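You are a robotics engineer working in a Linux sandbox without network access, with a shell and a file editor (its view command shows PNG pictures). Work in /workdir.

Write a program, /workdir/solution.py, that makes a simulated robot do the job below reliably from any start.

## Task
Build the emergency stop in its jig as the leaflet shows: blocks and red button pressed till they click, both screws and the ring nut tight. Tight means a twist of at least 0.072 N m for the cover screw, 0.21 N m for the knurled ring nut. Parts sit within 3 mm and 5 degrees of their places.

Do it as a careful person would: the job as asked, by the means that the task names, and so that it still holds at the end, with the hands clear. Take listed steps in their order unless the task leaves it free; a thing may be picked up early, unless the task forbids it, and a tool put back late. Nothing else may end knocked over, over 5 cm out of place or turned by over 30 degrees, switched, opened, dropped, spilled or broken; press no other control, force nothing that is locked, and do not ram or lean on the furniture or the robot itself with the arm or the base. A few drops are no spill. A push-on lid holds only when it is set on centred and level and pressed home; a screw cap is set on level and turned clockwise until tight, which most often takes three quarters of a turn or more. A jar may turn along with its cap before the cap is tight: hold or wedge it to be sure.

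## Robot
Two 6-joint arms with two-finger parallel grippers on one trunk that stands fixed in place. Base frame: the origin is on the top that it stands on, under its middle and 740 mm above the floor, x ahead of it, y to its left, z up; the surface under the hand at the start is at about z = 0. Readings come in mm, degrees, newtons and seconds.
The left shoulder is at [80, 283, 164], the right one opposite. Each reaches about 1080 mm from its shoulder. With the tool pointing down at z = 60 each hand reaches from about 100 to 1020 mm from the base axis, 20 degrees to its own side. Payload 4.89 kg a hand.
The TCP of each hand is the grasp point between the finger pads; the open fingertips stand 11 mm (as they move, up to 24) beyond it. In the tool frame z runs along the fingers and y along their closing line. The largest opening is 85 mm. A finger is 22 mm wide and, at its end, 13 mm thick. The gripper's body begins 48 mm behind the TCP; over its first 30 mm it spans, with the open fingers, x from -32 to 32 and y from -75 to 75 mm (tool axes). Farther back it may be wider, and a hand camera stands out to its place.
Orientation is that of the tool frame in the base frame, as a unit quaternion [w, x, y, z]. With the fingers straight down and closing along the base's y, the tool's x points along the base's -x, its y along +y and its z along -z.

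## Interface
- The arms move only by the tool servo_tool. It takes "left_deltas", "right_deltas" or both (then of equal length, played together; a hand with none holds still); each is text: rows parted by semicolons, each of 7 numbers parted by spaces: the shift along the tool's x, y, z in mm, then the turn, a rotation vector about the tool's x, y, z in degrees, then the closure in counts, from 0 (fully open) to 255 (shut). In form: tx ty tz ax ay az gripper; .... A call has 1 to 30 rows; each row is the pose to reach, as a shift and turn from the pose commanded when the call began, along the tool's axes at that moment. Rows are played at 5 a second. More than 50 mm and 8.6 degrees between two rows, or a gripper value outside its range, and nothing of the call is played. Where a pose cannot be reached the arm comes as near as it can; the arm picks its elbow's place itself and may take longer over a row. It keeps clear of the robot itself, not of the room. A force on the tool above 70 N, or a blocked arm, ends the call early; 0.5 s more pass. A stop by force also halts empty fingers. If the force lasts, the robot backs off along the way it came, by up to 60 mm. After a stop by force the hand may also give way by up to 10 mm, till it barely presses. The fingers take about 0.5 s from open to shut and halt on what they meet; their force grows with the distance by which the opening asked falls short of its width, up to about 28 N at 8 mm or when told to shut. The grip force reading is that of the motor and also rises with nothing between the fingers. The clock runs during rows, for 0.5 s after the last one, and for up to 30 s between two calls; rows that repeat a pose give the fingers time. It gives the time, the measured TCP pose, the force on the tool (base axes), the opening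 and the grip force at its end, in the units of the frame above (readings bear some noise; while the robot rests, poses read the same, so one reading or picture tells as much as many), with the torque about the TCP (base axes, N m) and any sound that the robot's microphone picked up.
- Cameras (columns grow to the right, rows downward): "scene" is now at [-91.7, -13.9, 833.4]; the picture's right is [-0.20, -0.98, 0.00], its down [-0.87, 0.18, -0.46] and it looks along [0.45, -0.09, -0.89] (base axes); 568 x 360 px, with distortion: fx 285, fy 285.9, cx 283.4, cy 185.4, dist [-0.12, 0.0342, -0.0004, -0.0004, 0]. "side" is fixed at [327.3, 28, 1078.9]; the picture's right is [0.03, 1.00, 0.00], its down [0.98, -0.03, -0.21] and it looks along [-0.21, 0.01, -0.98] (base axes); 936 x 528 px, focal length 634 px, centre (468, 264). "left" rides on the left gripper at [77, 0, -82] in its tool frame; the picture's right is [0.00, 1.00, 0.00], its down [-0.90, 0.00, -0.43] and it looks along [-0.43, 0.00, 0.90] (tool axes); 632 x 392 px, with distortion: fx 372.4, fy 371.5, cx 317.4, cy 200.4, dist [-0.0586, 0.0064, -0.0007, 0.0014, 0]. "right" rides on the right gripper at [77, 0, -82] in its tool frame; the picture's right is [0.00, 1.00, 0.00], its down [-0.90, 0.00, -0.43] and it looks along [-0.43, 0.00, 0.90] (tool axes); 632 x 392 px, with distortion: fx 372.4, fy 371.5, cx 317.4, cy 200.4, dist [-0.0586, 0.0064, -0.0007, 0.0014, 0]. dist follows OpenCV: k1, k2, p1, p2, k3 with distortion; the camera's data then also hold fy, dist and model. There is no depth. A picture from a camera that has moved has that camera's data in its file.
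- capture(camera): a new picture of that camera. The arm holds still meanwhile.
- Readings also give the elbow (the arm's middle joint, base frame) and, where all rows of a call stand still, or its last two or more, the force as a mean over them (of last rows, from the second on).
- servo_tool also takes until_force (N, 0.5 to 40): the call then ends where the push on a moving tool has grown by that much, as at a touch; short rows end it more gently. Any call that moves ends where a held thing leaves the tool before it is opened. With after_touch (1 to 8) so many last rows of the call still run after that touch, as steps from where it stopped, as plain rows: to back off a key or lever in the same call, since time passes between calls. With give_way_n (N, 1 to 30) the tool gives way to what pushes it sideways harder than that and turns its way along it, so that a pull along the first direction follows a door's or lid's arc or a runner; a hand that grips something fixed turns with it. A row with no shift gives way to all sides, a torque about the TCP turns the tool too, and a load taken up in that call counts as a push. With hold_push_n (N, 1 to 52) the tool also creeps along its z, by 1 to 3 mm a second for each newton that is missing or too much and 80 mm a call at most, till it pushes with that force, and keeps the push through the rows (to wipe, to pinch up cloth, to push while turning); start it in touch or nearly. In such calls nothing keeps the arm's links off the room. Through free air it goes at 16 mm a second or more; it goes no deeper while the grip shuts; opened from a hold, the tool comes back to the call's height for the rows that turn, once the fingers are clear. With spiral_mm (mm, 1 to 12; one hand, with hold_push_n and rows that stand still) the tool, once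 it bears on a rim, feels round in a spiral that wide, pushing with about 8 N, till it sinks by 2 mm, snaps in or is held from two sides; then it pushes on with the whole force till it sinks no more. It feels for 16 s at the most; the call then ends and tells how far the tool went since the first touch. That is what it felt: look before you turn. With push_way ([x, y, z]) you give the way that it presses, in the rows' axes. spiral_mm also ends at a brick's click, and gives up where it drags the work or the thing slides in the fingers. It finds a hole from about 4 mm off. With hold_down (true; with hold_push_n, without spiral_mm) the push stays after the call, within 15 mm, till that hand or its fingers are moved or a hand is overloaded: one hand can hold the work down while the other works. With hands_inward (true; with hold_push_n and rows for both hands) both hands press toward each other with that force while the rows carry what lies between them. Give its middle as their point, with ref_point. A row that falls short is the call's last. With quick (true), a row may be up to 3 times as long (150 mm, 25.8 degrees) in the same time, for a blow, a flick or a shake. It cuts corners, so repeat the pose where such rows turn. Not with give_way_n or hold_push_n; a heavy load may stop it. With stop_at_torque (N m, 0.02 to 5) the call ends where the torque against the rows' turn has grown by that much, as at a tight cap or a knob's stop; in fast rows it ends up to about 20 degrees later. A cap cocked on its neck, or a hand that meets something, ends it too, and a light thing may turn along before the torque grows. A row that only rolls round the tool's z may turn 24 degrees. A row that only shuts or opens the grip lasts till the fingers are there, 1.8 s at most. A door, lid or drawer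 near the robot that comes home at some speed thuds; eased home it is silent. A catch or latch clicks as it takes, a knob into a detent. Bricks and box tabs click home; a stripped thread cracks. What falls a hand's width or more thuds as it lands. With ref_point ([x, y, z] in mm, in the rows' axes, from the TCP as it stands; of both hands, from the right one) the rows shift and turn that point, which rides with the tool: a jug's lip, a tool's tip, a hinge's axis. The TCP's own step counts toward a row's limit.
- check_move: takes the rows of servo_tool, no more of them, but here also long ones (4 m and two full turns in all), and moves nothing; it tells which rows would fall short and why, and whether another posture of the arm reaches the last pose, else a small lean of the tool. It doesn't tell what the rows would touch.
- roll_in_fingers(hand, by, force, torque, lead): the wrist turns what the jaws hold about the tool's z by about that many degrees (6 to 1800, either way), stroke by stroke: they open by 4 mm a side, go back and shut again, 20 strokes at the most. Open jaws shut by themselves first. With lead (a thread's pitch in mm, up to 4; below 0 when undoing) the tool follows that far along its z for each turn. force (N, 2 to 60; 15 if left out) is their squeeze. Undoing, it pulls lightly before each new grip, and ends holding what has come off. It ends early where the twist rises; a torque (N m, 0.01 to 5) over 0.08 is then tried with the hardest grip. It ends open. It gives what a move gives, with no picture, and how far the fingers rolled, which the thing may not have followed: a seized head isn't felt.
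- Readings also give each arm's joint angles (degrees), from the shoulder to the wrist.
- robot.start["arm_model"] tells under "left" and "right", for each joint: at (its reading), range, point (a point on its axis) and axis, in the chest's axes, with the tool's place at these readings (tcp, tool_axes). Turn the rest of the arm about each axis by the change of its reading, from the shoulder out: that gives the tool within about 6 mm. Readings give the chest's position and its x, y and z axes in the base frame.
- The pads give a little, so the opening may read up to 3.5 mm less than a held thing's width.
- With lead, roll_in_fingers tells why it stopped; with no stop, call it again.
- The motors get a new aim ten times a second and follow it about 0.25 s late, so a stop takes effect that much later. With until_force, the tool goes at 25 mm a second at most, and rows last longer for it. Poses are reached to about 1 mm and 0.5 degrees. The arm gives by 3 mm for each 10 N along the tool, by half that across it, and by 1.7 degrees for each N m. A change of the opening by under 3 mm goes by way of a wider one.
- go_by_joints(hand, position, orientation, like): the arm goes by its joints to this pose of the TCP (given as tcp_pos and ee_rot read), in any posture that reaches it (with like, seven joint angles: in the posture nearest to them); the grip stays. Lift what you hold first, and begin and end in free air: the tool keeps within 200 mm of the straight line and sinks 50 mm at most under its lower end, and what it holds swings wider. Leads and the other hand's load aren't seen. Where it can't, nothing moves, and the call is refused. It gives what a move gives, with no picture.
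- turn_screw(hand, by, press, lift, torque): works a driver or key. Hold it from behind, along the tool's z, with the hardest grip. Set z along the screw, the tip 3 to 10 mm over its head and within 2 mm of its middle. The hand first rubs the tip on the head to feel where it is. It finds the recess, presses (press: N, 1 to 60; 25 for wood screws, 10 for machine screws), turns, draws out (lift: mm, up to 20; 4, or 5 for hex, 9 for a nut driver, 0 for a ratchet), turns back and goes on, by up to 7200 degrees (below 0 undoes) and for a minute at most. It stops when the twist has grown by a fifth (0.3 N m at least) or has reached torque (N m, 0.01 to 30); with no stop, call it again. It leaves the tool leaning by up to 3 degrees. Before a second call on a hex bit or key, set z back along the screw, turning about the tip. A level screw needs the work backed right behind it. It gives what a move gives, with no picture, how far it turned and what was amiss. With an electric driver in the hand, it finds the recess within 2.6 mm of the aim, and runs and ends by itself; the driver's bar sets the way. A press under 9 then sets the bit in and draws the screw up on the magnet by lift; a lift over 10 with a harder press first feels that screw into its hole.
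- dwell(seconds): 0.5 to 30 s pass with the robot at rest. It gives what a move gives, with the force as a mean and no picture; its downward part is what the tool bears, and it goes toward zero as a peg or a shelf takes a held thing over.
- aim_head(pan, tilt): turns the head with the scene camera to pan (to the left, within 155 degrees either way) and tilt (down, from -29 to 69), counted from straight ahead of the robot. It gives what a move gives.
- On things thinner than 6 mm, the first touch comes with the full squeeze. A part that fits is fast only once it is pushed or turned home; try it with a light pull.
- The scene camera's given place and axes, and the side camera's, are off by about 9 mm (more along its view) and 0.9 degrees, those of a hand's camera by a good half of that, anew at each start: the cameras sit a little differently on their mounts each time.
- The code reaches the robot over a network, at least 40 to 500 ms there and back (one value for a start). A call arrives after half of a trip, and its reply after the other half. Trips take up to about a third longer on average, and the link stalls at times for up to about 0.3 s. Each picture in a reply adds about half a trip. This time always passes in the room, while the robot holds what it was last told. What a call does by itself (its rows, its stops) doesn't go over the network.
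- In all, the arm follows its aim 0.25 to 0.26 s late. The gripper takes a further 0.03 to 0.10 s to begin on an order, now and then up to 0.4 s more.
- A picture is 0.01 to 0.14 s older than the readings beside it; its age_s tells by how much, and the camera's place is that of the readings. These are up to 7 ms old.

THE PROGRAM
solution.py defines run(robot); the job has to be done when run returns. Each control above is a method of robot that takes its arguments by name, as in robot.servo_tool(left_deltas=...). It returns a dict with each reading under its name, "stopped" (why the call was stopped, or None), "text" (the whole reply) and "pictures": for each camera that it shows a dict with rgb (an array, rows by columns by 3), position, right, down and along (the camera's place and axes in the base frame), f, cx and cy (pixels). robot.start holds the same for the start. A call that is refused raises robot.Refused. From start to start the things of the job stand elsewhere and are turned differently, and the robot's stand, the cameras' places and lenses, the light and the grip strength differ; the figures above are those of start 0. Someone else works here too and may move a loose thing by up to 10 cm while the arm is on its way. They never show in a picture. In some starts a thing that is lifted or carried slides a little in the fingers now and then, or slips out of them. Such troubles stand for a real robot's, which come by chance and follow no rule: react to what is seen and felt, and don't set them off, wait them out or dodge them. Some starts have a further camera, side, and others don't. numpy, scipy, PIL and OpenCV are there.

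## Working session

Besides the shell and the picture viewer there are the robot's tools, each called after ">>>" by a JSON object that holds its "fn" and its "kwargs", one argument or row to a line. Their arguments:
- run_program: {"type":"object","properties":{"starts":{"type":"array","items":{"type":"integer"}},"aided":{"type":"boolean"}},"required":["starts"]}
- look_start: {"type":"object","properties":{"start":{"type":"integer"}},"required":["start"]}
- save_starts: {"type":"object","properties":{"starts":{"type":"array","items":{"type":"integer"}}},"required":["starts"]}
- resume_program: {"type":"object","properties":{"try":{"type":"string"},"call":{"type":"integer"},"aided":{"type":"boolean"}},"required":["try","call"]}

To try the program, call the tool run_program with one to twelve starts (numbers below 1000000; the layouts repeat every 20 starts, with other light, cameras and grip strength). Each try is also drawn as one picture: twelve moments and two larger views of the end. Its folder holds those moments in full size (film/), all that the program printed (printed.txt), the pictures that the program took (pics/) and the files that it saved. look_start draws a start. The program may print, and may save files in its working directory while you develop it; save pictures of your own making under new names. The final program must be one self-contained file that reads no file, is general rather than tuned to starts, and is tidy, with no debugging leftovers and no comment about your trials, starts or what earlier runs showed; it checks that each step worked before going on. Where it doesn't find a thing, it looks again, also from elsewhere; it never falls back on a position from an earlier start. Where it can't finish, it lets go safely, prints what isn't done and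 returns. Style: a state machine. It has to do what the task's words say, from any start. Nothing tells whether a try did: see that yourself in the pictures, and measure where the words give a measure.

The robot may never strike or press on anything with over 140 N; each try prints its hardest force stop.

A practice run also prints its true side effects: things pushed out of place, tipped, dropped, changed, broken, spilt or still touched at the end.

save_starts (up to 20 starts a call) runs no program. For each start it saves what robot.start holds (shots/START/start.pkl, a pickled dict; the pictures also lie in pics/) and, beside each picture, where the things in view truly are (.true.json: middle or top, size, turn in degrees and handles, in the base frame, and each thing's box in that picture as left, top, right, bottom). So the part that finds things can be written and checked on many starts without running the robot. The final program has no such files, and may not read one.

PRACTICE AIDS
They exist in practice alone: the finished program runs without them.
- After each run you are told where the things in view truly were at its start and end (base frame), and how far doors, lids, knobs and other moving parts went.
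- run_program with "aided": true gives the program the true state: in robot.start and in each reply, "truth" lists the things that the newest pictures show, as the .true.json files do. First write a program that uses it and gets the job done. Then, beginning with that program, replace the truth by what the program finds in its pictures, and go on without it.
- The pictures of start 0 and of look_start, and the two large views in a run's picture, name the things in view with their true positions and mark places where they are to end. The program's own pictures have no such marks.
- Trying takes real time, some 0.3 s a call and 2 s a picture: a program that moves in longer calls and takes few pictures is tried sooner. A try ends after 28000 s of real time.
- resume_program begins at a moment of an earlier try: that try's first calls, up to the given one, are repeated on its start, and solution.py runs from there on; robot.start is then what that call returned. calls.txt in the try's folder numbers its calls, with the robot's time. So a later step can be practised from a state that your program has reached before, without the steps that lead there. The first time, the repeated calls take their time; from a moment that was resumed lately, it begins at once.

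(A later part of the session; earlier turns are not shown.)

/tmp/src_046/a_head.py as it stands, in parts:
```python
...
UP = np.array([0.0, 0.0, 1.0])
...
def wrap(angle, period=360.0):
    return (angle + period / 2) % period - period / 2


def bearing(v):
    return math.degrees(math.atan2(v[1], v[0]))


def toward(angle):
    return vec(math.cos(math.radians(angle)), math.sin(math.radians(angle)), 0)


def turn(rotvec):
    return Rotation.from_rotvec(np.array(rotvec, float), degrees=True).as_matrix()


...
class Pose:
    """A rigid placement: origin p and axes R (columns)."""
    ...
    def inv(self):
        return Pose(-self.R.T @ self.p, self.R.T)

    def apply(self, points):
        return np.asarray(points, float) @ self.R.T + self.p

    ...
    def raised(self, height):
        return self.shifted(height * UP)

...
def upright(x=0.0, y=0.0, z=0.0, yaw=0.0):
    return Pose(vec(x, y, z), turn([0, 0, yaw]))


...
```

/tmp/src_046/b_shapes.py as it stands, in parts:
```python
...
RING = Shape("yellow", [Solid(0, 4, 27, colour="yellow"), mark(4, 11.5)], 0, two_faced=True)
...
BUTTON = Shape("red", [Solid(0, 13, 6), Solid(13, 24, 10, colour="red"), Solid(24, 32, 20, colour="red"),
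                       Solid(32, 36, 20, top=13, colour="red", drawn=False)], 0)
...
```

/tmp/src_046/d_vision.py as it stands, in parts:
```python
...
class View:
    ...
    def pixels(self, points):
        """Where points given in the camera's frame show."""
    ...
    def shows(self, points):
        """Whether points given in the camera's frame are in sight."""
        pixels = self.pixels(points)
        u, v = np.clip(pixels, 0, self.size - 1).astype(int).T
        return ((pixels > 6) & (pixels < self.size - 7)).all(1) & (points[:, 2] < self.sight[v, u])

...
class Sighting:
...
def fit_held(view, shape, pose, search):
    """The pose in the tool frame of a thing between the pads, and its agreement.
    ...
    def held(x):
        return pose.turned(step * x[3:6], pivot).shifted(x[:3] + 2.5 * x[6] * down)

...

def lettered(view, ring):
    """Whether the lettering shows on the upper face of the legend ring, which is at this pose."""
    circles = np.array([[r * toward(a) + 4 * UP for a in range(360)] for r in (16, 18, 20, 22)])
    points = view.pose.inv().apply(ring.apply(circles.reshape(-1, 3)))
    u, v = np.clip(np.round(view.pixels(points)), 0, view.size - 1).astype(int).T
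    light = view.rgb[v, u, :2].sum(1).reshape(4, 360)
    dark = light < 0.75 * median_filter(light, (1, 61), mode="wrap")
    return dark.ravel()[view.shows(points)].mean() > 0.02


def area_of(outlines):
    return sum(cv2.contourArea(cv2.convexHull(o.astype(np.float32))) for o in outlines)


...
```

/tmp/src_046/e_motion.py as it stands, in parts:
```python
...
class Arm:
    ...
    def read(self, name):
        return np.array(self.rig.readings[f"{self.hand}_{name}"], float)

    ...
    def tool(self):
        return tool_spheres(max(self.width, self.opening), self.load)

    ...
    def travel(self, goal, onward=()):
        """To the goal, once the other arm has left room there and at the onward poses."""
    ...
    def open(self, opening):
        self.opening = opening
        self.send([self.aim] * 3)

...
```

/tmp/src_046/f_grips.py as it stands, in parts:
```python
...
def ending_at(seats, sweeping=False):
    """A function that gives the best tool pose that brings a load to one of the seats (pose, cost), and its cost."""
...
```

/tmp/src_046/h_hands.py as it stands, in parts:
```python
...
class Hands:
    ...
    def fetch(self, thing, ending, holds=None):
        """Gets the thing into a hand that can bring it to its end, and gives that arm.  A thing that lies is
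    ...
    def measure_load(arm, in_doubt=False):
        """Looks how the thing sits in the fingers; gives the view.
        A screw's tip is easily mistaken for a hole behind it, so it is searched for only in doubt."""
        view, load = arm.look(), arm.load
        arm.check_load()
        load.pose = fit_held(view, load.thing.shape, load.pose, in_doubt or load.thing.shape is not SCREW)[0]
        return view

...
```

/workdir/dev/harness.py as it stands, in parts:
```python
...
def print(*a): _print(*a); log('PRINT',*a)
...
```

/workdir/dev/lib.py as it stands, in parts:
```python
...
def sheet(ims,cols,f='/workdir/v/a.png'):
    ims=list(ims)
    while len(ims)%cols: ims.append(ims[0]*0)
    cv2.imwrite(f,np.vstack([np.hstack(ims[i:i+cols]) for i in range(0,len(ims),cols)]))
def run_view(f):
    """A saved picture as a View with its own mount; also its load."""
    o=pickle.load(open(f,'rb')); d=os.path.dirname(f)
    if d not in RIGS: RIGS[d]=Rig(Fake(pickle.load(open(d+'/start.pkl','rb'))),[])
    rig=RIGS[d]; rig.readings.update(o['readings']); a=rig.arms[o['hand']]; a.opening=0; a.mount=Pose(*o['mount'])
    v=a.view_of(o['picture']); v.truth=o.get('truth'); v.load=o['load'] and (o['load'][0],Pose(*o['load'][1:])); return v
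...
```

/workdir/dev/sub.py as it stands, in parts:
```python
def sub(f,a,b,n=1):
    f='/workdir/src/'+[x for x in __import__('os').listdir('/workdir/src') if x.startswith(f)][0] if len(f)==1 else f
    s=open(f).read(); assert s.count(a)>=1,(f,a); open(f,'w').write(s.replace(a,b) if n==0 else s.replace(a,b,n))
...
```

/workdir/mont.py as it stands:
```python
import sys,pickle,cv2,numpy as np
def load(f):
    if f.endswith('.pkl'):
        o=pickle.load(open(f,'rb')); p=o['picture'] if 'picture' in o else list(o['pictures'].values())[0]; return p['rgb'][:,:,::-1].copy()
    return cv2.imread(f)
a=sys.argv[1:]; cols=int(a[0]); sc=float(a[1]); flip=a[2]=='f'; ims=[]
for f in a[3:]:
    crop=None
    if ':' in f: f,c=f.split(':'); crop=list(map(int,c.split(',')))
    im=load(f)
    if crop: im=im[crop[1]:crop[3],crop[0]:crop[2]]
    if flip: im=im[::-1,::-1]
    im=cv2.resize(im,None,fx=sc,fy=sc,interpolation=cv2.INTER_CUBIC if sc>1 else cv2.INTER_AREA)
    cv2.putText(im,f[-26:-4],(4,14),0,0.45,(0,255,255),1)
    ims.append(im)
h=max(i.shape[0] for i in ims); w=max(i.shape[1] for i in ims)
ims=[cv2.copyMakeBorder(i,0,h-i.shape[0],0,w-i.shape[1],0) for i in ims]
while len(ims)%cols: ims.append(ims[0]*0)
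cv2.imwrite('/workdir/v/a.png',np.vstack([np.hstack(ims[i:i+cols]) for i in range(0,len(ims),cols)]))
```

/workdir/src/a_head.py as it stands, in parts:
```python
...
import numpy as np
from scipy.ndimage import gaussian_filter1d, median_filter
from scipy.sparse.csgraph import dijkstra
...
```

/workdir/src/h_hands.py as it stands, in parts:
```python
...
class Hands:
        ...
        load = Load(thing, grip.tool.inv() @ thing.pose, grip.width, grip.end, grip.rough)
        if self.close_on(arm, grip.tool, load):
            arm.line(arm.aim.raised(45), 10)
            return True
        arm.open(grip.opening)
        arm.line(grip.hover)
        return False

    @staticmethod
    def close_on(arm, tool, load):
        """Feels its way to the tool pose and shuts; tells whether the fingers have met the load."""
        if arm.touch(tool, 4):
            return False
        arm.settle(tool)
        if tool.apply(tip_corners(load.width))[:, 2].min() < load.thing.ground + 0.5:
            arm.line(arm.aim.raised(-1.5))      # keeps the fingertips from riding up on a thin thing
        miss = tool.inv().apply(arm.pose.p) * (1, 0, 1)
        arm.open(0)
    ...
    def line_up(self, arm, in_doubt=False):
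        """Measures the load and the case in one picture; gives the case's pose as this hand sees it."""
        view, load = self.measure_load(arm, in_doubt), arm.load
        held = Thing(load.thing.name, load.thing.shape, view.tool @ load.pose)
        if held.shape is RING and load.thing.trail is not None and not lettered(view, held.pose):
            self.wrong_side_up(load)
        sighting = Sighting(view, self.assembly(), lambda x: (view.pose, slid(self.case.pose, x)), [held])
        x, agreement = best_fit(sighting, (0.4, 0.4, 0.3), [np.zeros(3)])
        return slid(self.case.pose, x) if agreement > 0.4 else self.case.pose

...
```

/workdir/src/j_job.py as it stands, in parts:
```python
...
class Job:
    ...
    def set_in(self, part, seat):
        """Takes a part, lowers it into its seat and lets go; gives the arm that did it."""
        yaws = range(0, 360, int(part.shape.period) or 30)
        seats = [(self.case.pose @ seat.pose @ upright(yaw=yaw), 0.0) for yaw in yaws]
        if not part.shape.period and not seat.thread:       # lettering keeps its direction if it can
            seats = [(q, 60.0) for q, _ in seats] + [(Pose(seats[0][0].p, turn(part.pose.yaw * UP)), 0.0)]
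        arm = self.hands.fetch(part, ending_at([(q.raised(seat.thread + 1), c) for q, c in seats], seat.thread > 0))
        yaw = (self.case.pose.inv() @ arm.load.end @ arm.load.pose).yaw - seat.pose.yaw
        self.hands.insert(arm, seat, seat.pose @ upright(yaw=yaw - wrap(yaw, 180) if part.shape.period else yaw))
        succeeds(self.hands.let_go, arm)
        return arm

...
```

View /workdir/v/a.png

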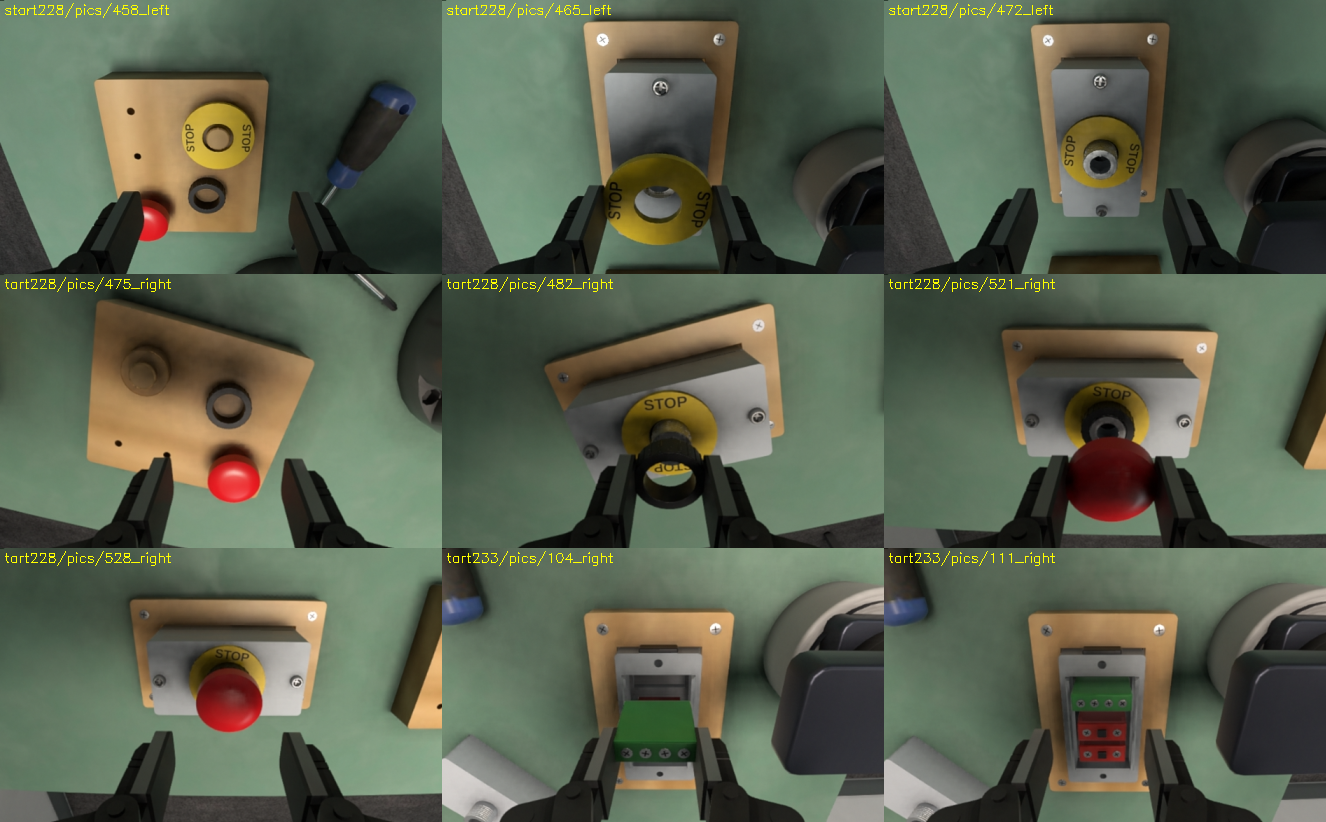

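```bash
cd /workdir; ls runs | tr '\n' ' ' | cut -c1-1500; ls runs/001*/pics runs/002*/pics 2>/dev/null | head -60
```

```text
002_start0 003_start0 004_start6 005_start6 006_start6 007_start6 008_start6 009_start6 010_start6 011_start6 012_start6 013_start6 014_start6 015_start6 016_start6 017_start6 018_start6 019_start6 020_start6 021_start6 022_start6 023_start6 024_start6 025_start6 026_start6 027_start6 028_start6 029_start6 030_start2 030_start7 031_start0 031_start1 031_start10 031_start11 031_start12 031_start13 031_start3 031_start4 031_start5 031_start6 031_start8 031_start9 032_start14 032_start15 032_start16 032_start17 032_start18 032_start19 033_start2 033_start6 034_start0 034_start2 034_start6 035_start0 036_start0 036_start1 036_start2 036_start3 036_start4 036_start6 037_start3 038_start0 038_start1 038_start2 038_start3 038_start4 038_start6 039_start10 039_start11 039_start12 039_start13 039_start14 039_start15 039_start16 039_start17 039_start5 039_start7 039_start8 039_start9 040_start102 040_start103 040_start108 040_start11 040_start117 040_start14 040_start16 040_start18 040_start19 040_start2 040_start3 040_start8 041_start3 042_start200 042_start201 042_start202 042_start203 042_start204 042_start205 042_start206 042_start207 042_start208 042_start209 042_start210 042_start211 043_start0 043_start11 043_start12 043_start14 043_start16 043_start17 043_start19 043_start2 043_start3 043_start5 043_start8 043_start9 044_start212 044_start213 044_start214 044_start215 044_start216 044_start217 044_start218 044_start219 044_start220 044_start221 044_start222 044_start223 045_sta
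```

```bash
cd /workdir; ls runs/002_start0/pics runs/003_start0/pics | grep -v json| head -60; cat dev/t_leaf.py | head -30; cat dev/lib.py
```

```text
exec(open('/workdir/dev/lib.py').read())
ims=[]
for s in map(int,sys.argv[1:]):
    rig=load_rig(s); by={t.name:t for t in rig.things}; t0=time.time()
    for h,a in rig.arms.items(): a.mount=rig.good[h]
    SV=[load_view(rig,n) for n in('sl180','sr180','sl0','sr0')]
    p=find_leaflet(SV,by['jig'])
    print(s,np.round(by['leaflet'].pose.inv().apply(p.p)) if 'leaflet' in by and p else p and p.p,round(wrap(p.yaw-by['leaflet'].pose.yaw)) if 'leaflet' in by and p else p and p.yaw,round(time.time()-t0,1),end=' | ')
import glob,os,json,pickle,time,sys
for f in sorted(glob.glob('/workdir/src/*.py'))+['/workdir/dev/truth.py']: exec(compile(open(f).read(),f,'exec'))
np.set_printoptions(precision=2,suppress=True,linewidth=170)
class Fake:
    """Kinematic stand-in for the robot."""
    class Refused(Exception): pass
    def __init__(s,start):
        s.start=start; s.now=dict(start); s.n=0; s.rows=0
    def servo_tool(s,**kw):
        s.n+=1
        for h in SIDE:
            if h+'_deltas' in kw:
                rows=np.array([r.split() for r in kw[h+'_deltas'].split(';')],float); s.rows+=len(rows)
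                P=[Pose(vec(0,0,0),np.eye(3))]+[Pose(r[:3],turn(r[3:6])) for r in rows]
                for a,b in zip(P,P[1:]): assert norm(a.p-b.p)<50 and a.angle_to(b)<8.6,(norm(a.p-b.p),a.angle_to(b))
                q=Pose(np.array(s.now[h+'_tcp_pos']),Rotation.from_quat(np.roll(s.now[h+'_ee_rot'],-1)).as_matrix())@P[-1]
                s.now[h+'_tcp_pos']=list(q.p); s.now[h+'_ee_rot']=list(np.roll(Rotation.from_matrix(q.R).as_quat(),1)); s.now[h+'_width']=85-rows[-1,6]/3
        s.now['stopped']=None; s.now['text']=''
        return dict(s.now)
def start_truth(s):
    T=[]
    for f in glob.glob(f'/workdir/shots/{s}/pics/*.true.json'): T+=json.load(open(f))['things']
    return T
def tyaw(q): return round(bearing((turn(-swing(-UP,q.R[:,2]))@q.R@DOWNWARD)[:,0]))
def rundir(s): return glob.glob(f'/workdir/runs/03[012]_start{s}')[0]
DRV={2:(57,198,78),3:(256,-220,-103),8:(31,228,77),11:(99,131,89),15:(265,-199,-99),16:(81,238,72),17:(23,206,63)}
LEAF={2:(-196,-12,90),8:(-177,-96,90),16:(-174,49,86),17:(-189,82,94)}
def load_rig(s):
    st=pickle.load(open(rundir(s)+'/start.pkl','rb')); T=start_truth(s)
    if s in DRV: T.append(dict(name='driver',centre=[*DRV[s][:2],15],yaw=DRV[s][2]))
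    if s in LEAF: T.append(dict(name='leaflet',centre=[*LEAF[s][:2],133],yaw=LEAF[s][2]))
    rig=Rig(Fake(st),true_things(T)); rig.floor=0; rig.dir=rundir(s)
    f=f'/workdir/dev/mount{s}.pkl'
    rig.good={h:Pose(*v) for h,v in pickle.load(open(f,'rb')).items()} if os.path.exists(f) else None
    return rig
def load_view(rig,name):
    o=pickle.load(open(name if '/' in name else f'{rig.dir}/{name}.pkl','rb')); rig.readings.update(o['readings']); a=rig.arms[o['hand']]; a.opening=0
    v=a.view_of(o['picture']); v.truth=o.get('truth'); return v
def overlay(v,items,sc=2,box=None,blind=False):
    im=v.rgb[:,:,::-1].astype(np.uint8).copy()
    if blind: cv2.drawContours(im,cv2.findContours(v.blind,cv2.RETR_LIST,cv2.CHAIN_APPROX_NONE)[0],-1,(0,255,255),1)
    im=cv2.resize(im,None,fx=sc,fy=sc,interpolation=cv2.INTER_CUBIC); U=[]
    for shape,pose in items:
        uv=v.project(pose.apply(shape.edges(pose.inv().apply(v.pose.p))[0])); U.append(uv)
        for q in uv: cv2.circle(im,tuple(np.round(((np.clip(q,-999,999)+.5)*sc-.5)*8).astype(int)),8,(255,0,255),-1,cv2.LINE_AA,3)
    if box:
        c=np.clip(((U[0].min(0)+U[0].max(0))/2*sc).astype(int),0,(v.size*sc).astype(int)); im=cv2.copyMakeBorder(im,box,box,box,box,0); im=im[c[1]+box//2:c[1]+box//2+box,c[0]+box//2:c[0]+box//2+box]
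    return im
def sheet(ims,cols,f='/workdir/v/a.png'):
    ims=list(ims)
    while len(ims)%cols: ims.append(ims[0]*0)
    cv2.imwrite(f,np.vstack([np.hstack(ims[i:i+cols]) for i in range(0,len(ims),cols)]))
def run_view(f):
    """A saved picture as a View with its own mount; also its load."""
    o=pickle.load(open(f,'rb')); d=os.path.dirname(f)
    if d not in RIGS: RIGS[d]=Rig(Fake(pickle.load(open(d+'/start.pkl','rb'))),[])
    rig=RIGS[d]; rig.readings.update(o['readings']); a=rig.arms[o['hand']]; a.opening=0; a.mount=Pose(*o['mount'])
    v=a.view_of(o['picture']); v.truth=o.get('truth'); v.load=o['load'] and (o['load'][0],Pose(*o['load'][1:])); return v
RIGS={}
import re
def pics_before(run,key,n=1,which=0):
    L=open(f'/workdir/runs/{run}/log.txt').read(); i=[m.start() for m in re.finditer(re.escape(key),L)][which]
    return [f'/workdir/runs/{run}/{p}.pkl' for p in re.findall(r'pic (p\d+)',L[:i])[-n:]]
def pics_after(run,key,n=1,skip=0,which=0):
    L=open(f'/workdir/runs/{run}/log.txt').read(); i=[m.start() for m in re.finditer(re.escape(key),L)][which]
    return [f'/workdir/runs/{run}/{p}.pkl' for p in re.findall(r'pic (p\d+)',L[i:])[skip:skip+n]]ls: cannot access 'runs/002_start0/pics': No such file or directory
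ls: cannot access 'runs/003_start0/pics': No such file or directory
```

```bash
cd /workdir; ls runs/002_start0 runs/003_start0 runs/004_start6 runs/030_start2 | head -90 | tr '\n' ' '; ls pics | head -20; ls start0 start0/pics; df -h /workdir | tail -1
```

```text
runs/002_start0: calls.txt film.png l0.pkl l1.pkl l2.pkl l3.pkl l4.pkl l5.pkl p0.pkl p1.pkl p2.pkl p3.pkl p4.pkl printed.txt solution.py  runs/003_start0: calls.txt film.png g000.pkl g064.pkl g128.pkl g160.pkl g192.pkl g224.pkl g255.pkl j00.pkl j01.pkl j02.pkl j03.pkl j04.pkl j05.pkl j06.pkl j07.pkl j08.pkl j09.pkl j10.pkl j11.pkl j12.pkl printed.txt solution.py  runs/004_start6: c0.pkl c1.pkl c2.pkl c3.pkl calls.txt film.png gr0.pkl gr1.pkl gr2.pkl gr3.pkl j0.pkl j1.pkl j2.pkl j3.pkl j4.pkl j5.pkl j6.pkl m0.pkl m1.pkl printed.txt solution.py t0.pkl t1.pkl t2.pkl t3.pkl v0.pkl v1.pkl v2.pkl v3.pkl y0.pkl y1.pkl y2.pkl  runs/030_start2: calls.txt film.png hbutton11.pkl hcontact7.pkl hcontact8.pkl hcover0.pkl hnut10.pkl hring1.pkl hscrew6.pkl hterminal9.pkl jl0.pkl jl1.pkl start0:
pics

start0/pics:
000_left.json
000_left.png
000_right.json
000_right.png
000_scene.json
000_scene.png
000_side.json
000_side.png
/dev/vda        252G   11G   71G  13% /
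```

```bash
cd /workdir; R=runs/002_start0; python3 mont.py 3 0.7 n $R/l0.pkl $R/l1.pkl $R/l2.pkl $R/l3.pkl $R/l4.pkl $R/l5.pkl
```

```text
(no output)
```

View /workdir/v/a.png

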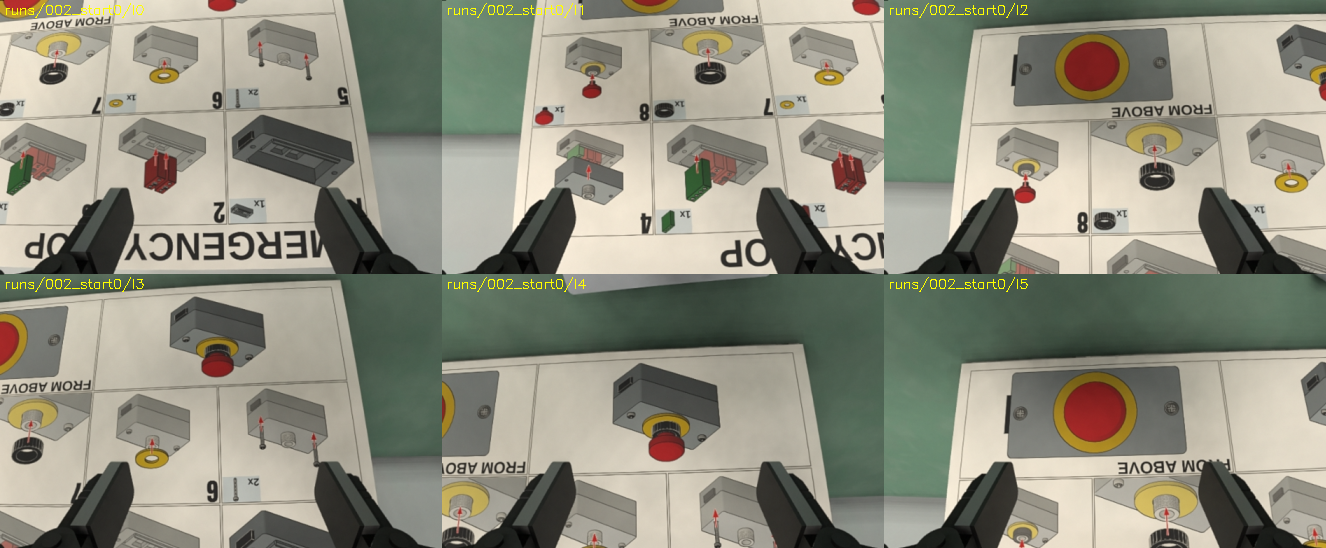

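```bash
cd /workdir; export OMP_NUM_THREADS=1 OPENBLAS_NUM_THREADS=1; cat > /tmp/t1.py <<'EOF'
exec(open('/workdir/dev/lib.py').read())
out=[];ims=[]
for run in sorted(glob.glob('/workdir/runs/0[34]*')):
    f=run+'/log.txt'
    if not os.path.exists(f) or run.split('/')[-1][:3]<'039': continue
    L=open(f).read()
    for m in re.finditer(r'pic (p\d+) \w+\n held legend ring',L):
        p=f'{run}/{m.group(1)}.pkl'
        if not os.path.exists(p): continue
        v=run_view(p)
        pose=v.tool@fit_held(v,RING,v.load[1],True)[0]
        T=[t for t in (v.truth or []) if 'legend' in t['name']]
        rs=np.arange(13,27,0.5)
        circles=np.array([[r*toward(a)+4*UP for a in range(360)] for r in rs])
        pts=v.pose.inv().apply(pose.apply(circles.reshape(-1,3)))
        px=v.pixels(pts).reshape(len(rs),360,2).astype(np.float32)
        im=cv2.remap(v.rgb,px,None,cv2.INTER_LINEAR)[:,:,::-1].astype(np.uint8).copy()
        im[~v.shows(pts).reshape(len(rs),360)]=(255,0,0)
        ims.append(cv2.resize(im,None,fx=1.7,fy=1.3))
        out.append((p,pose.p,pose.R,T and T[0]['yaw']))
        print(p[14:],round(pose.yaw,1),round(pose.tilt,1),T and T[0]['yaw'],end=' | ')
pickle.dump(out,open('/tmp/rings.pkl','wb'))
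sheet(ims[:56],2)
EOF
python3 /tmp/t1.py
```

```text
039_start10/p040.pkl 89.9 0.3 -90.0 | 039_start12/p040.pkl 90.0 0.2 -90.0 | 039_start13/p046.pkl 89.8 0.6 -90.0 | 039_start15/p040.pkl 89.8 0.5 -90.0 | 039_start17/p048.pkl 90.0 0.9 90.0 | 039_start5/p040.pkl 90.1 0.7 -90.0 | 039_start7/p042.pkl 90.0 0.3 -90.0 | 039_start9/p041.pkl 90.0 0.3 -90.0 | 040_start103/p059.pkl 89.6 0.8 -90.0 | 040_start11/p044.pkl 90.4 0.3 90.0 | 040_start117/p053.pkl 89.7 0.6 90.0 | 040_start14/p039.pkl 89.8 1.1 -90.0 | 040_start19/p039.pkl 90.2 1.4 -90.0 | 040_start3/p048.pkl 90.0 0.7 -90.0 | 042_start204/p051.pkl 89.7 0.5 [] | 042_start206/p046.pkl 89.4 0.6 [] | 042_start207/p046.pkl 90.2 0.5 [] | 042_start208/p051.pkl 89.9 0.8 [] | 042_start211/p048.pkl 89.8 0.3 [] | 043_start0/p032.pkl -0.0 0.7 -90.0 | 043_start0/p033.pkl -0.0 0.4 -90.0 | 043_start0/p034.pkl -1.3 17.1 -88.0 | 043_start11/p057.pkl -1.3 0.7 88.0 | 043_start11/p058.pkl -3.8 0.9 86.0 | 043_start11/p059.pkl -0.6 0.3 89.0 | 043_start12/p025.pkl 89.8 5.7 -86.0 | 043_start12/p026.pkl 89.2 0.7 -87.0 | 043_start12/p027.pkl 87.3 18.5 -87.0 | 043_start12/p028.pkl 88.0 12.5 -85.0 | 043_start12/p029.pkl 88.8 20.3 -73.0 | 043_start12/p030.pkl 88.8 12.0 -72.0 | 043_start12/p037.pkl 0.2 0.5 76.0 | 043_start12/p038.pkl -0.0 0.5 75.0 | 043_start12/p039.pkl 0.0 0.1 75.0 | 043_start14/p036.pkl -0.0 0.8 99.0 | 043_start14/p037.pkl -0.0 0.5 99.0 | 043_start16/p025.pkl 90.0 0.4 90.0 | 043_start17/p035.pkl 139.3 40.1 -139.0 | 043_start17/p036.pkl 0.7 0.6 90.0 | 043_start17/p037.pkl 0.6 0.5 90.0 | 043_start17/p038.pkl 0.9 16.0 90.0 | 043_start2/p025.pkl 89.8 0.2 90.0 | 043_start3/p039.pkl -0.1 0.9 -91.0 | 043_start3/p040.pkl -1.1 0.2 -91.0 | 043_start3/p041.pkl 0.0 0.2 -90.0 | 043_start3/p049.pkl 4.0 1.1 -87.0 | 043_start5/p042.pkl -0.0 0.4 -88.0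 | 043_start5/p043.pkl -0.0 0.8 -88.0 | 043_start5/p044.pkl 0.3 0.4 -88.0 | 043_start5/p045.pkl 0.1 0.4 -88.0 | 043_start5/p046.pkl 0.1 2.2 -88.0 | 043_start5/p047.pkl -0.1 0.1 -88.0 | 043_start5/p048.pkl -0.2 0.3 -88.0 | 043_start5/p049.pkl -164.6 0.5 108.0 | 043_start8/p036.pkl 89.8 0.3 90.0 | 043_start9/p025.pkl 90.1 0.2 -90.0 | 044_start212/p050.pkl 90.2 0.4 [] | 044_start213/p041.pkl 89.7 0.4 [] | 044_start214/p044.pkl 89.7 0.7 [] | 044_start215/p042.pkl 90.2 2.3 [] | 044_start216/p041.pkl 90.0 0.5 [] | 044_start217/p048.pkl 89.8 0.4 [] | 044_start218/p068.pkl 89.9 2.1 [] | 044_start219/p043.pkl 89.9 1.5 [] | 044_start220/p048.pkl 89.8 1.0 [] | 044_start221/p047.pkl 90.0 0.3 [] | 044_start222/p041.pkl 89.6 0.8 [] | 044_start223/p051.pkl 90.0 0.4 [] | 
```

View /workdir/v/a.png

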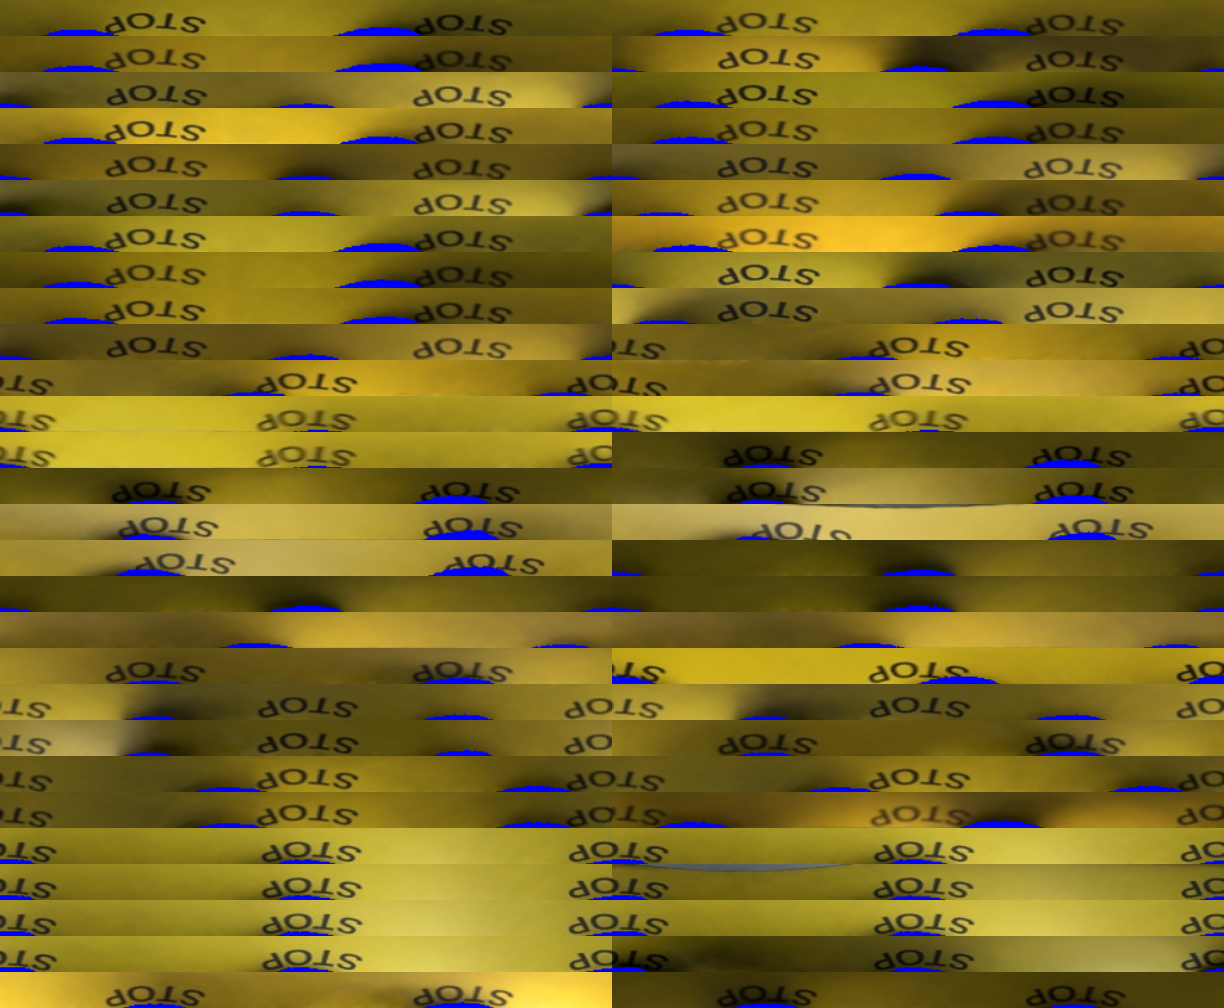

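```bash
cd /workdir; export OMP_NUM_THREADS=1 OPENBLAS_NUM_THREADS=1; cat > /tmp/t2.py <<'EOF'
exec(open('/workdir/dev/lib.py').read())
def lettering(view, ring):
    angles = np.arange(360)
    circles = np.array([[r * toward(a) + 4 * UP for a in angles] for r in range(17, 24)])
    points = view.pose.inv().apply(ring.apply(circles.reshape(-1, 3)))
    u, v = np.clip(np.round(view.pixels(points)), 0, view.size - 1).astype(int).T
    light = view.rgb[v, u, :2].sum(1).reshape(-1, 360)
    from scipy.ndimage import grey_closing
    dark = (light < 0.75 * grey_closing(light, (1, 15), mode="wrap")) & view.shows(points).reshape(-1, 360)
    ink = dark.sum(0)
    return dark.mean(), wrap(bearing(ink @ [toward(2 * a) for a in angles]) / 2 - 90, 180)
for p,P,R,y in pickle.load(open('/tmp/rings.pkl','rb')):
    v=run_view(p); pose=Pose(P,R); m,a=lettering(v,pose)
    print(p[14:-4],round(m,3),round(wrap(pose.yaw+a-(y or 90),180),1),'T' if y else '', 'tilt'*(pose.tilt>5),end=' | ')
EOF
python3 /tmp/t2.py
```

```text
039_start10/p040 0.095 0.4 T  | 039_start12/p040 0.09 -0.2 T  | 039_start13/p046 0.09 -0.1 T  | 039_start15/p040 0.093 0.1 T  | 039_start17/p048 0.089 0.8 T  | 039_start5/p040 0.095 -0.6 T  | 039_start7/p042 0.093 0.2 T  | 039_start9/p041 0.092 -0.1 T  | 040_start103/p059 0.092 -0.8 T  | 040_start11/p044 0.089 0.5 T  | 040_start117/p053 0.087 0.2 T  | 040_start14/p039 0.086 -0.4 T  | 040_start19/p039 0.093 0.3 T  | 040_start3/p048 0.084 0.0 T  | 042_start204/p051 0.09 -0.0   | 042_start206/p046 0.092 0.4   | 042_start207/p046 0.09 1.2   | 042_start208/p051 0.089 -0.4   | 042_start211/p048 0.091 -0.2   | 043_start0/p032 0.087 0.1 T  | 043_start0/p033 0.09 0.2 T  | 043_start0/p034 0.077 -4.1 T tilt | 043_start11/p057 0.085 1.3 T  | 043_start11/p058 0.084 1.0 T  | 043_start11/p059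 0.085 1.0 T  | 043_start12/p025 0.089 0.3 T tilt | 043_start12/p026 0.087 0.6 T  | 043_start12/p027 0.087 -0.7 T tilt | 043_start12/p028 0.088 0.6 T tilt | 043_start12/p029 0.062 -0.8 T tilt | 043_start12/p030 0.082 -0.5 T tilt | 043_start12/p037 0.0 14.2 T  | 043_start12/p038 0.0 15.0 T  | 043_start12/p039 0.0 15.0 T  | 043_start14/p036 0.0 -9.0 T  | 043_start14/p037 0.0 -9.0 T  | 043_start16/p025 0.086 0.1 T  | 043_start17/p035 0.095 8.0 T tilt | 043_start17/p036 0.089 -1.0 T  | 043_start17/p037 0.09 -0.4 T  | 043_start17/p038 0.094 -0.2 T tilt | 043_start2/p025 0.085 -0.4 T  | 043_start3/p039 0.092 1.0 T  | 043_start3/p040 0.093 -0.0 T  | 043_start3/p041 0.09 0.3 T  | 043_start3/p049 0.083 0.1 T  | 043_start5/p042 0.09 -0.1 T  | 043_start5/p043 0.091 0.0 T  | 043_start5/p044 0.089 0.9 T  | 043_start5/p045 0.086 -0.8 T  | 043_start5/p046 0.09 -0.0 T  | 043_start5/p047 0.088 -0.5 T  | 043_start5/p048 0.086 -0.5 T  | 043_start5/p049 0.091 -0.1 T  | 043_start8/p036 0.088 0.4 T  | 043_start9/p025 0.084 0.2 T  | 044_start212/p050 0.08 -9.3   | 044_start213/p041 0.085 0.4   | 044_start214/p044 0.085 -0.3   | 044_start215/p042 0.074 0.3   | 044_start216/p041 0.088 0.5   | 044_start217/p048 0.083 -0.3   | 044_start218/p068 0.083 1.1   | 044_start219/p043 0.087 -0.0   | 044_start220/p048 0.087 0.2   | 044_start221/p047 0.085 0.9   | 044_start222/p041 0.076 -0.8   | 044_start223/p051 0.089 0.2   | 
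```

```bash
cd /workdir; cat > /tmp/e.py <<'EOF'
exec(open('/workdir/dev/sub.py').read())
sub('a','from scipy.ndimage import gaussian_filter1d, median_filter','from scipy.ndimage import gaussian_filter1d, grey_closing')
s=open('/workdir/src/d_vision.py').read()
i,j=s.index('def lettered('),s.index('def area_of(')
s=s[:i]+'''def lettering(view, ring):
    """By how much the two words on the legend ring are turned from where this pose of it has them.
    None if its upper face shows no words."""
    angles = range(360)
    circles = np.array([[r * toward(a) + 4 * UP for a in angles] for r in range(17, 24)])
    points = view.pose.inv().apply(ring.apply(circles.reshape(-1, 3)))
    u, v = np.clip(np.round(view.pixels(points)), 0, view.size - 1).astype(int).T
    light = view.rgb[v, u, :2].sum(1).reshape(-1, 360)
    ink = (light < 0.75 * grey_closing(light, (1, 15), mode="wrap")) & view.shows(points).reshape(-1, 360)
    return bearing(-ink.sum(0) @ [toward(2 * a) for a in angles]) / 2 if ink.mean() > 0.02 else None


'''+s[j:]
open('/workdir/src/d_vision.py','w').write(s)
sub('h','''        if held.shape is RING and load.thing.trail is not None and not lettered(view, held.pose):
            self.wrong_side_up(load)
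''','')
sub('h','''    @staticmethod
    def wrong_side_up(load):''','''    def read_lettering(self, arm):
        """Looks which way the legend ring's words stand in the fingers."""
        view, load = self.measure_load(arm), arm.load
        angle = lettering(view, view.tool @ load.pose)
        if angle is not None:
            load.pose = load.pose @ upright(yaw=angle)
        elif load.thing.trail is not None:      # it has been out of the tray
            self.wrong_side_up(load)

    @staticmethod
    def wrong_side_up(load):''')
sub('j','''        yaws = range(0, 360, int(part.shape.period) or 30)
        seats = [(self.case.pose @ seat.pose @ upright(yaw=yaw), 0.0) for yaw in yaws]
        if not part.shape.period and not seat.thread:       # lettering keeps its direction if it can
            seats = [(q, 60.0) for q, _ in seats] + [(Pose(seats[0][0].p, turn(part.pose.yaw * UP)), 0.0)]
        arm = self.hands.fetch(part, ending_at([(q.raised(seat.thread + 1), c) for q, c in seats], seat.thread > 0))
''','''        seats = []
        for yaw in range(0, 360, int(part.shape.period) or 30):
            place = self.case.pose @ seat.pose @ upright(z=seat.thread + 1, yaw=yaw)
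            turning = 60 * (yaw % 180 > 0) + abs(wrap(place.yaw - part.pose.yaw)) / 3
            seats.append((place, turning * (part.shape in (RING, BUTTON))))     # these go in square, if they can
        ending = ending_at(seats, seat.thread > 0)
        arm = self.hands.fetch(part, ending)
        if part.shape is RING:
            arm.travel(arm.load.end.raised(seat.hover))
            self.hands.read_lettering(arm)
            arm.load.end = ending(arm, arm.load)[0]
''')
EOF
python3 /tmp/e.py; grep -n median_filter src/*.py; sed -i "s/^TRIALS=.*/TRIALS={}/" dev/testB.py; cat dev/testB.py; python3 build.py dev/harness.py dev/droptest.py dev/testB.py; export OMP_NUM_THREADS=1; sed -e '/^def lettering/,/^    return dark/d' -e 's/m,a=lettering(v,pose)/a=lettering(v,pose); m=a is None; a=a or 0/' /tmp/t2.py > /tmp/t3.py; python3 /tmp/t3.py | cut -c1-1500; cat dev/dry.py | head -40
```

```text
ORDER='SURVEY CALIBRATE INVENTORY COVER RING NUT BUTTON'.split()
PLAN={'switch':0,'cover':1,'legend ring':1,'ring nut':1,'red button':1}
TRIALS={}
039_start10/p040 0 0.4 T  | 039_start12/p040 0 -0.2 T  | 039_start13/p046 0 -0.1 T  | 039_start15/p040 0 0.1 T  | 039_start17/p048 0 0.8 T  | 039_start5/p040 0 -0.6 T  | 039_start7/p042 0 0.2 T  | 039_start9/p041 0 -0.1 T  | 040_start103/p059 0 -0.8 T  | 040_start11/p044 0 0.5 T  | 040_start117/p053 0 0.2 T  | 040_start14/p039 0 -0.4 T  | 040_start19/p039 0 0.3 T  | 040_start3/p048 0 0.0 T  | 042_start204/p051 0 -0.0   | 042_start206/p046 0 0.4   | 042_start207/p046 0 1.2   | 042_start208/p051 0 -0.4   | 042_start211/p048 0 -0.2   | 043_start0/p032 0 0.1 T  | 043_start0/p033 0 0.2 T  | 043_start0/p034 0 -4.1 T tilt | 043_start11/p057 0 1.3 T  | 043_start11/p058 0 1.0 T  | 043_start11/p059 0 1.0 T  | 043_start12/p025 0 0.3 T tilt | 043_start12/p026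 0 0.6 T  | 043_start12/p027 0 -0.7 T tilt | 043_start12/p028 0 0.6 T tilt | 043_start12/p029 0 -0.8 T tilt | 043_start12/p030 0 -0.5 T tilt | 043_start12/p037 1 -75.8 T  | 043_start12/p038 1 -75.0 T  | 043_start12/p039 1 -75.0 T  | 043_start14/p036 1 81.0 T  | 043_start14/p037 1 81.0 T  | 043_start16/p025 0 0.1 T  | 043_start17/p035 0 8.0 T tilt | 043_start17/p036 0 -1.0 T  | 043_start17/p037 0 -0.4 T  | 043_start17/p038 0 -0.2 T tilt | 043_start2/p025 0 -0.4 T  | 043_start3/p039 0 1.0 T  | 043_start3/p040 0 -0.0 T  | 043_start3/p041 0 0.3 T  | 043_start3/p049 0 0.1 T  | 043_start5/p042 0 -0.1 T  | 043_start5/p043 0 0.0 T  | 043_start5/p044 0 0.9 T  | 043_start5/p045 0 -0.8 T  | 043_start5/p046 0 -0.0 T  | 043_start5/p047 0 -0.5 T  
exec(open('/workdir/dev/lib.py').read())
import builtins
NOTE=[]
def close_on(arm,tool,load):
    arm.line(tool); arm.opening=0; arm.rig.robot.hold[arm.hand]=load.width; arm.open(0); arm.load=replace(load)
    if load.before: NOTE.append(f'pass{tool.p.round()}g{hands_gap(load,load.before):.0f}')
    return True
Hands.close_on=staticmethod(close_on)
Hands.measure_load=staticmethod(lambda arm:None)
Hands.line_up=lambda s,arm:s.case.pose
def press_in(s,arm,seat,bottom): arm.line(arm.aim.at_height(bottom)); return True
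Hands.press_in=press_in
Arm.look=lambda s:None
Scout.confirm=lambda s,v,t:setattr(t,'doubt',1.0)
def examine(s,t): NOTE.append("examine"); list(s.closeups(t.middle,(230,),3)); t.doubt=1.0
Scout.examine=examine
Scout.neighbour_moved=lambda *a:False
def locate(s,t): raise SystemExit('locate '+t.name)
Scout.locate=locate
Job.check_seated=lambda *a:None
Screwdriver.effort=lambda s,a:(0,0)
def tturn(s,arm,idle): arm.line(arm.aim.turned(-140*UP)); return True
Screwdriver.turn=tturn
_touch=Arm.touch
def touch(s,goal,force=3.0,step=4.0):
    if s.load and s.load.thing.shape is DRIVER and s.load.pose.R[2,2]<-.9 and step==1.5 and force==3: _touch(s,goal.at_height(68+182.5)); return True
    if s.load and force==3 and step==1.5: return _touch(s,goal.raised(4))
    return _touch(s,goal,force,step)
Arm.touch=touch
_cg=choose_grip
def choose_grip(arms,thing,*a):
    g=_cg(arms,thing,*a); NOTE.append(f"{thing.name.replace(' ','')[:9]}:"+(f'{g.arm.hand[0]}{lean_of(g.tool):.0f}>{lean_of(g.end):.0f}w{g.width}c{g.cost:.0f}' if g else 'NONE')); return g
_sd=Hands.set_down
def set_down(s,arm,pose): NOTE.append(f'down{pose.p.round()}'); _sd(s,arm,pose)
Hands.set_down=set_down
_su=succeeds
def succeeds(move,*a):
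    try: move(*a)
    except Blocked as e: NOTE.append(f'[{e}]'); return False
    return True
```

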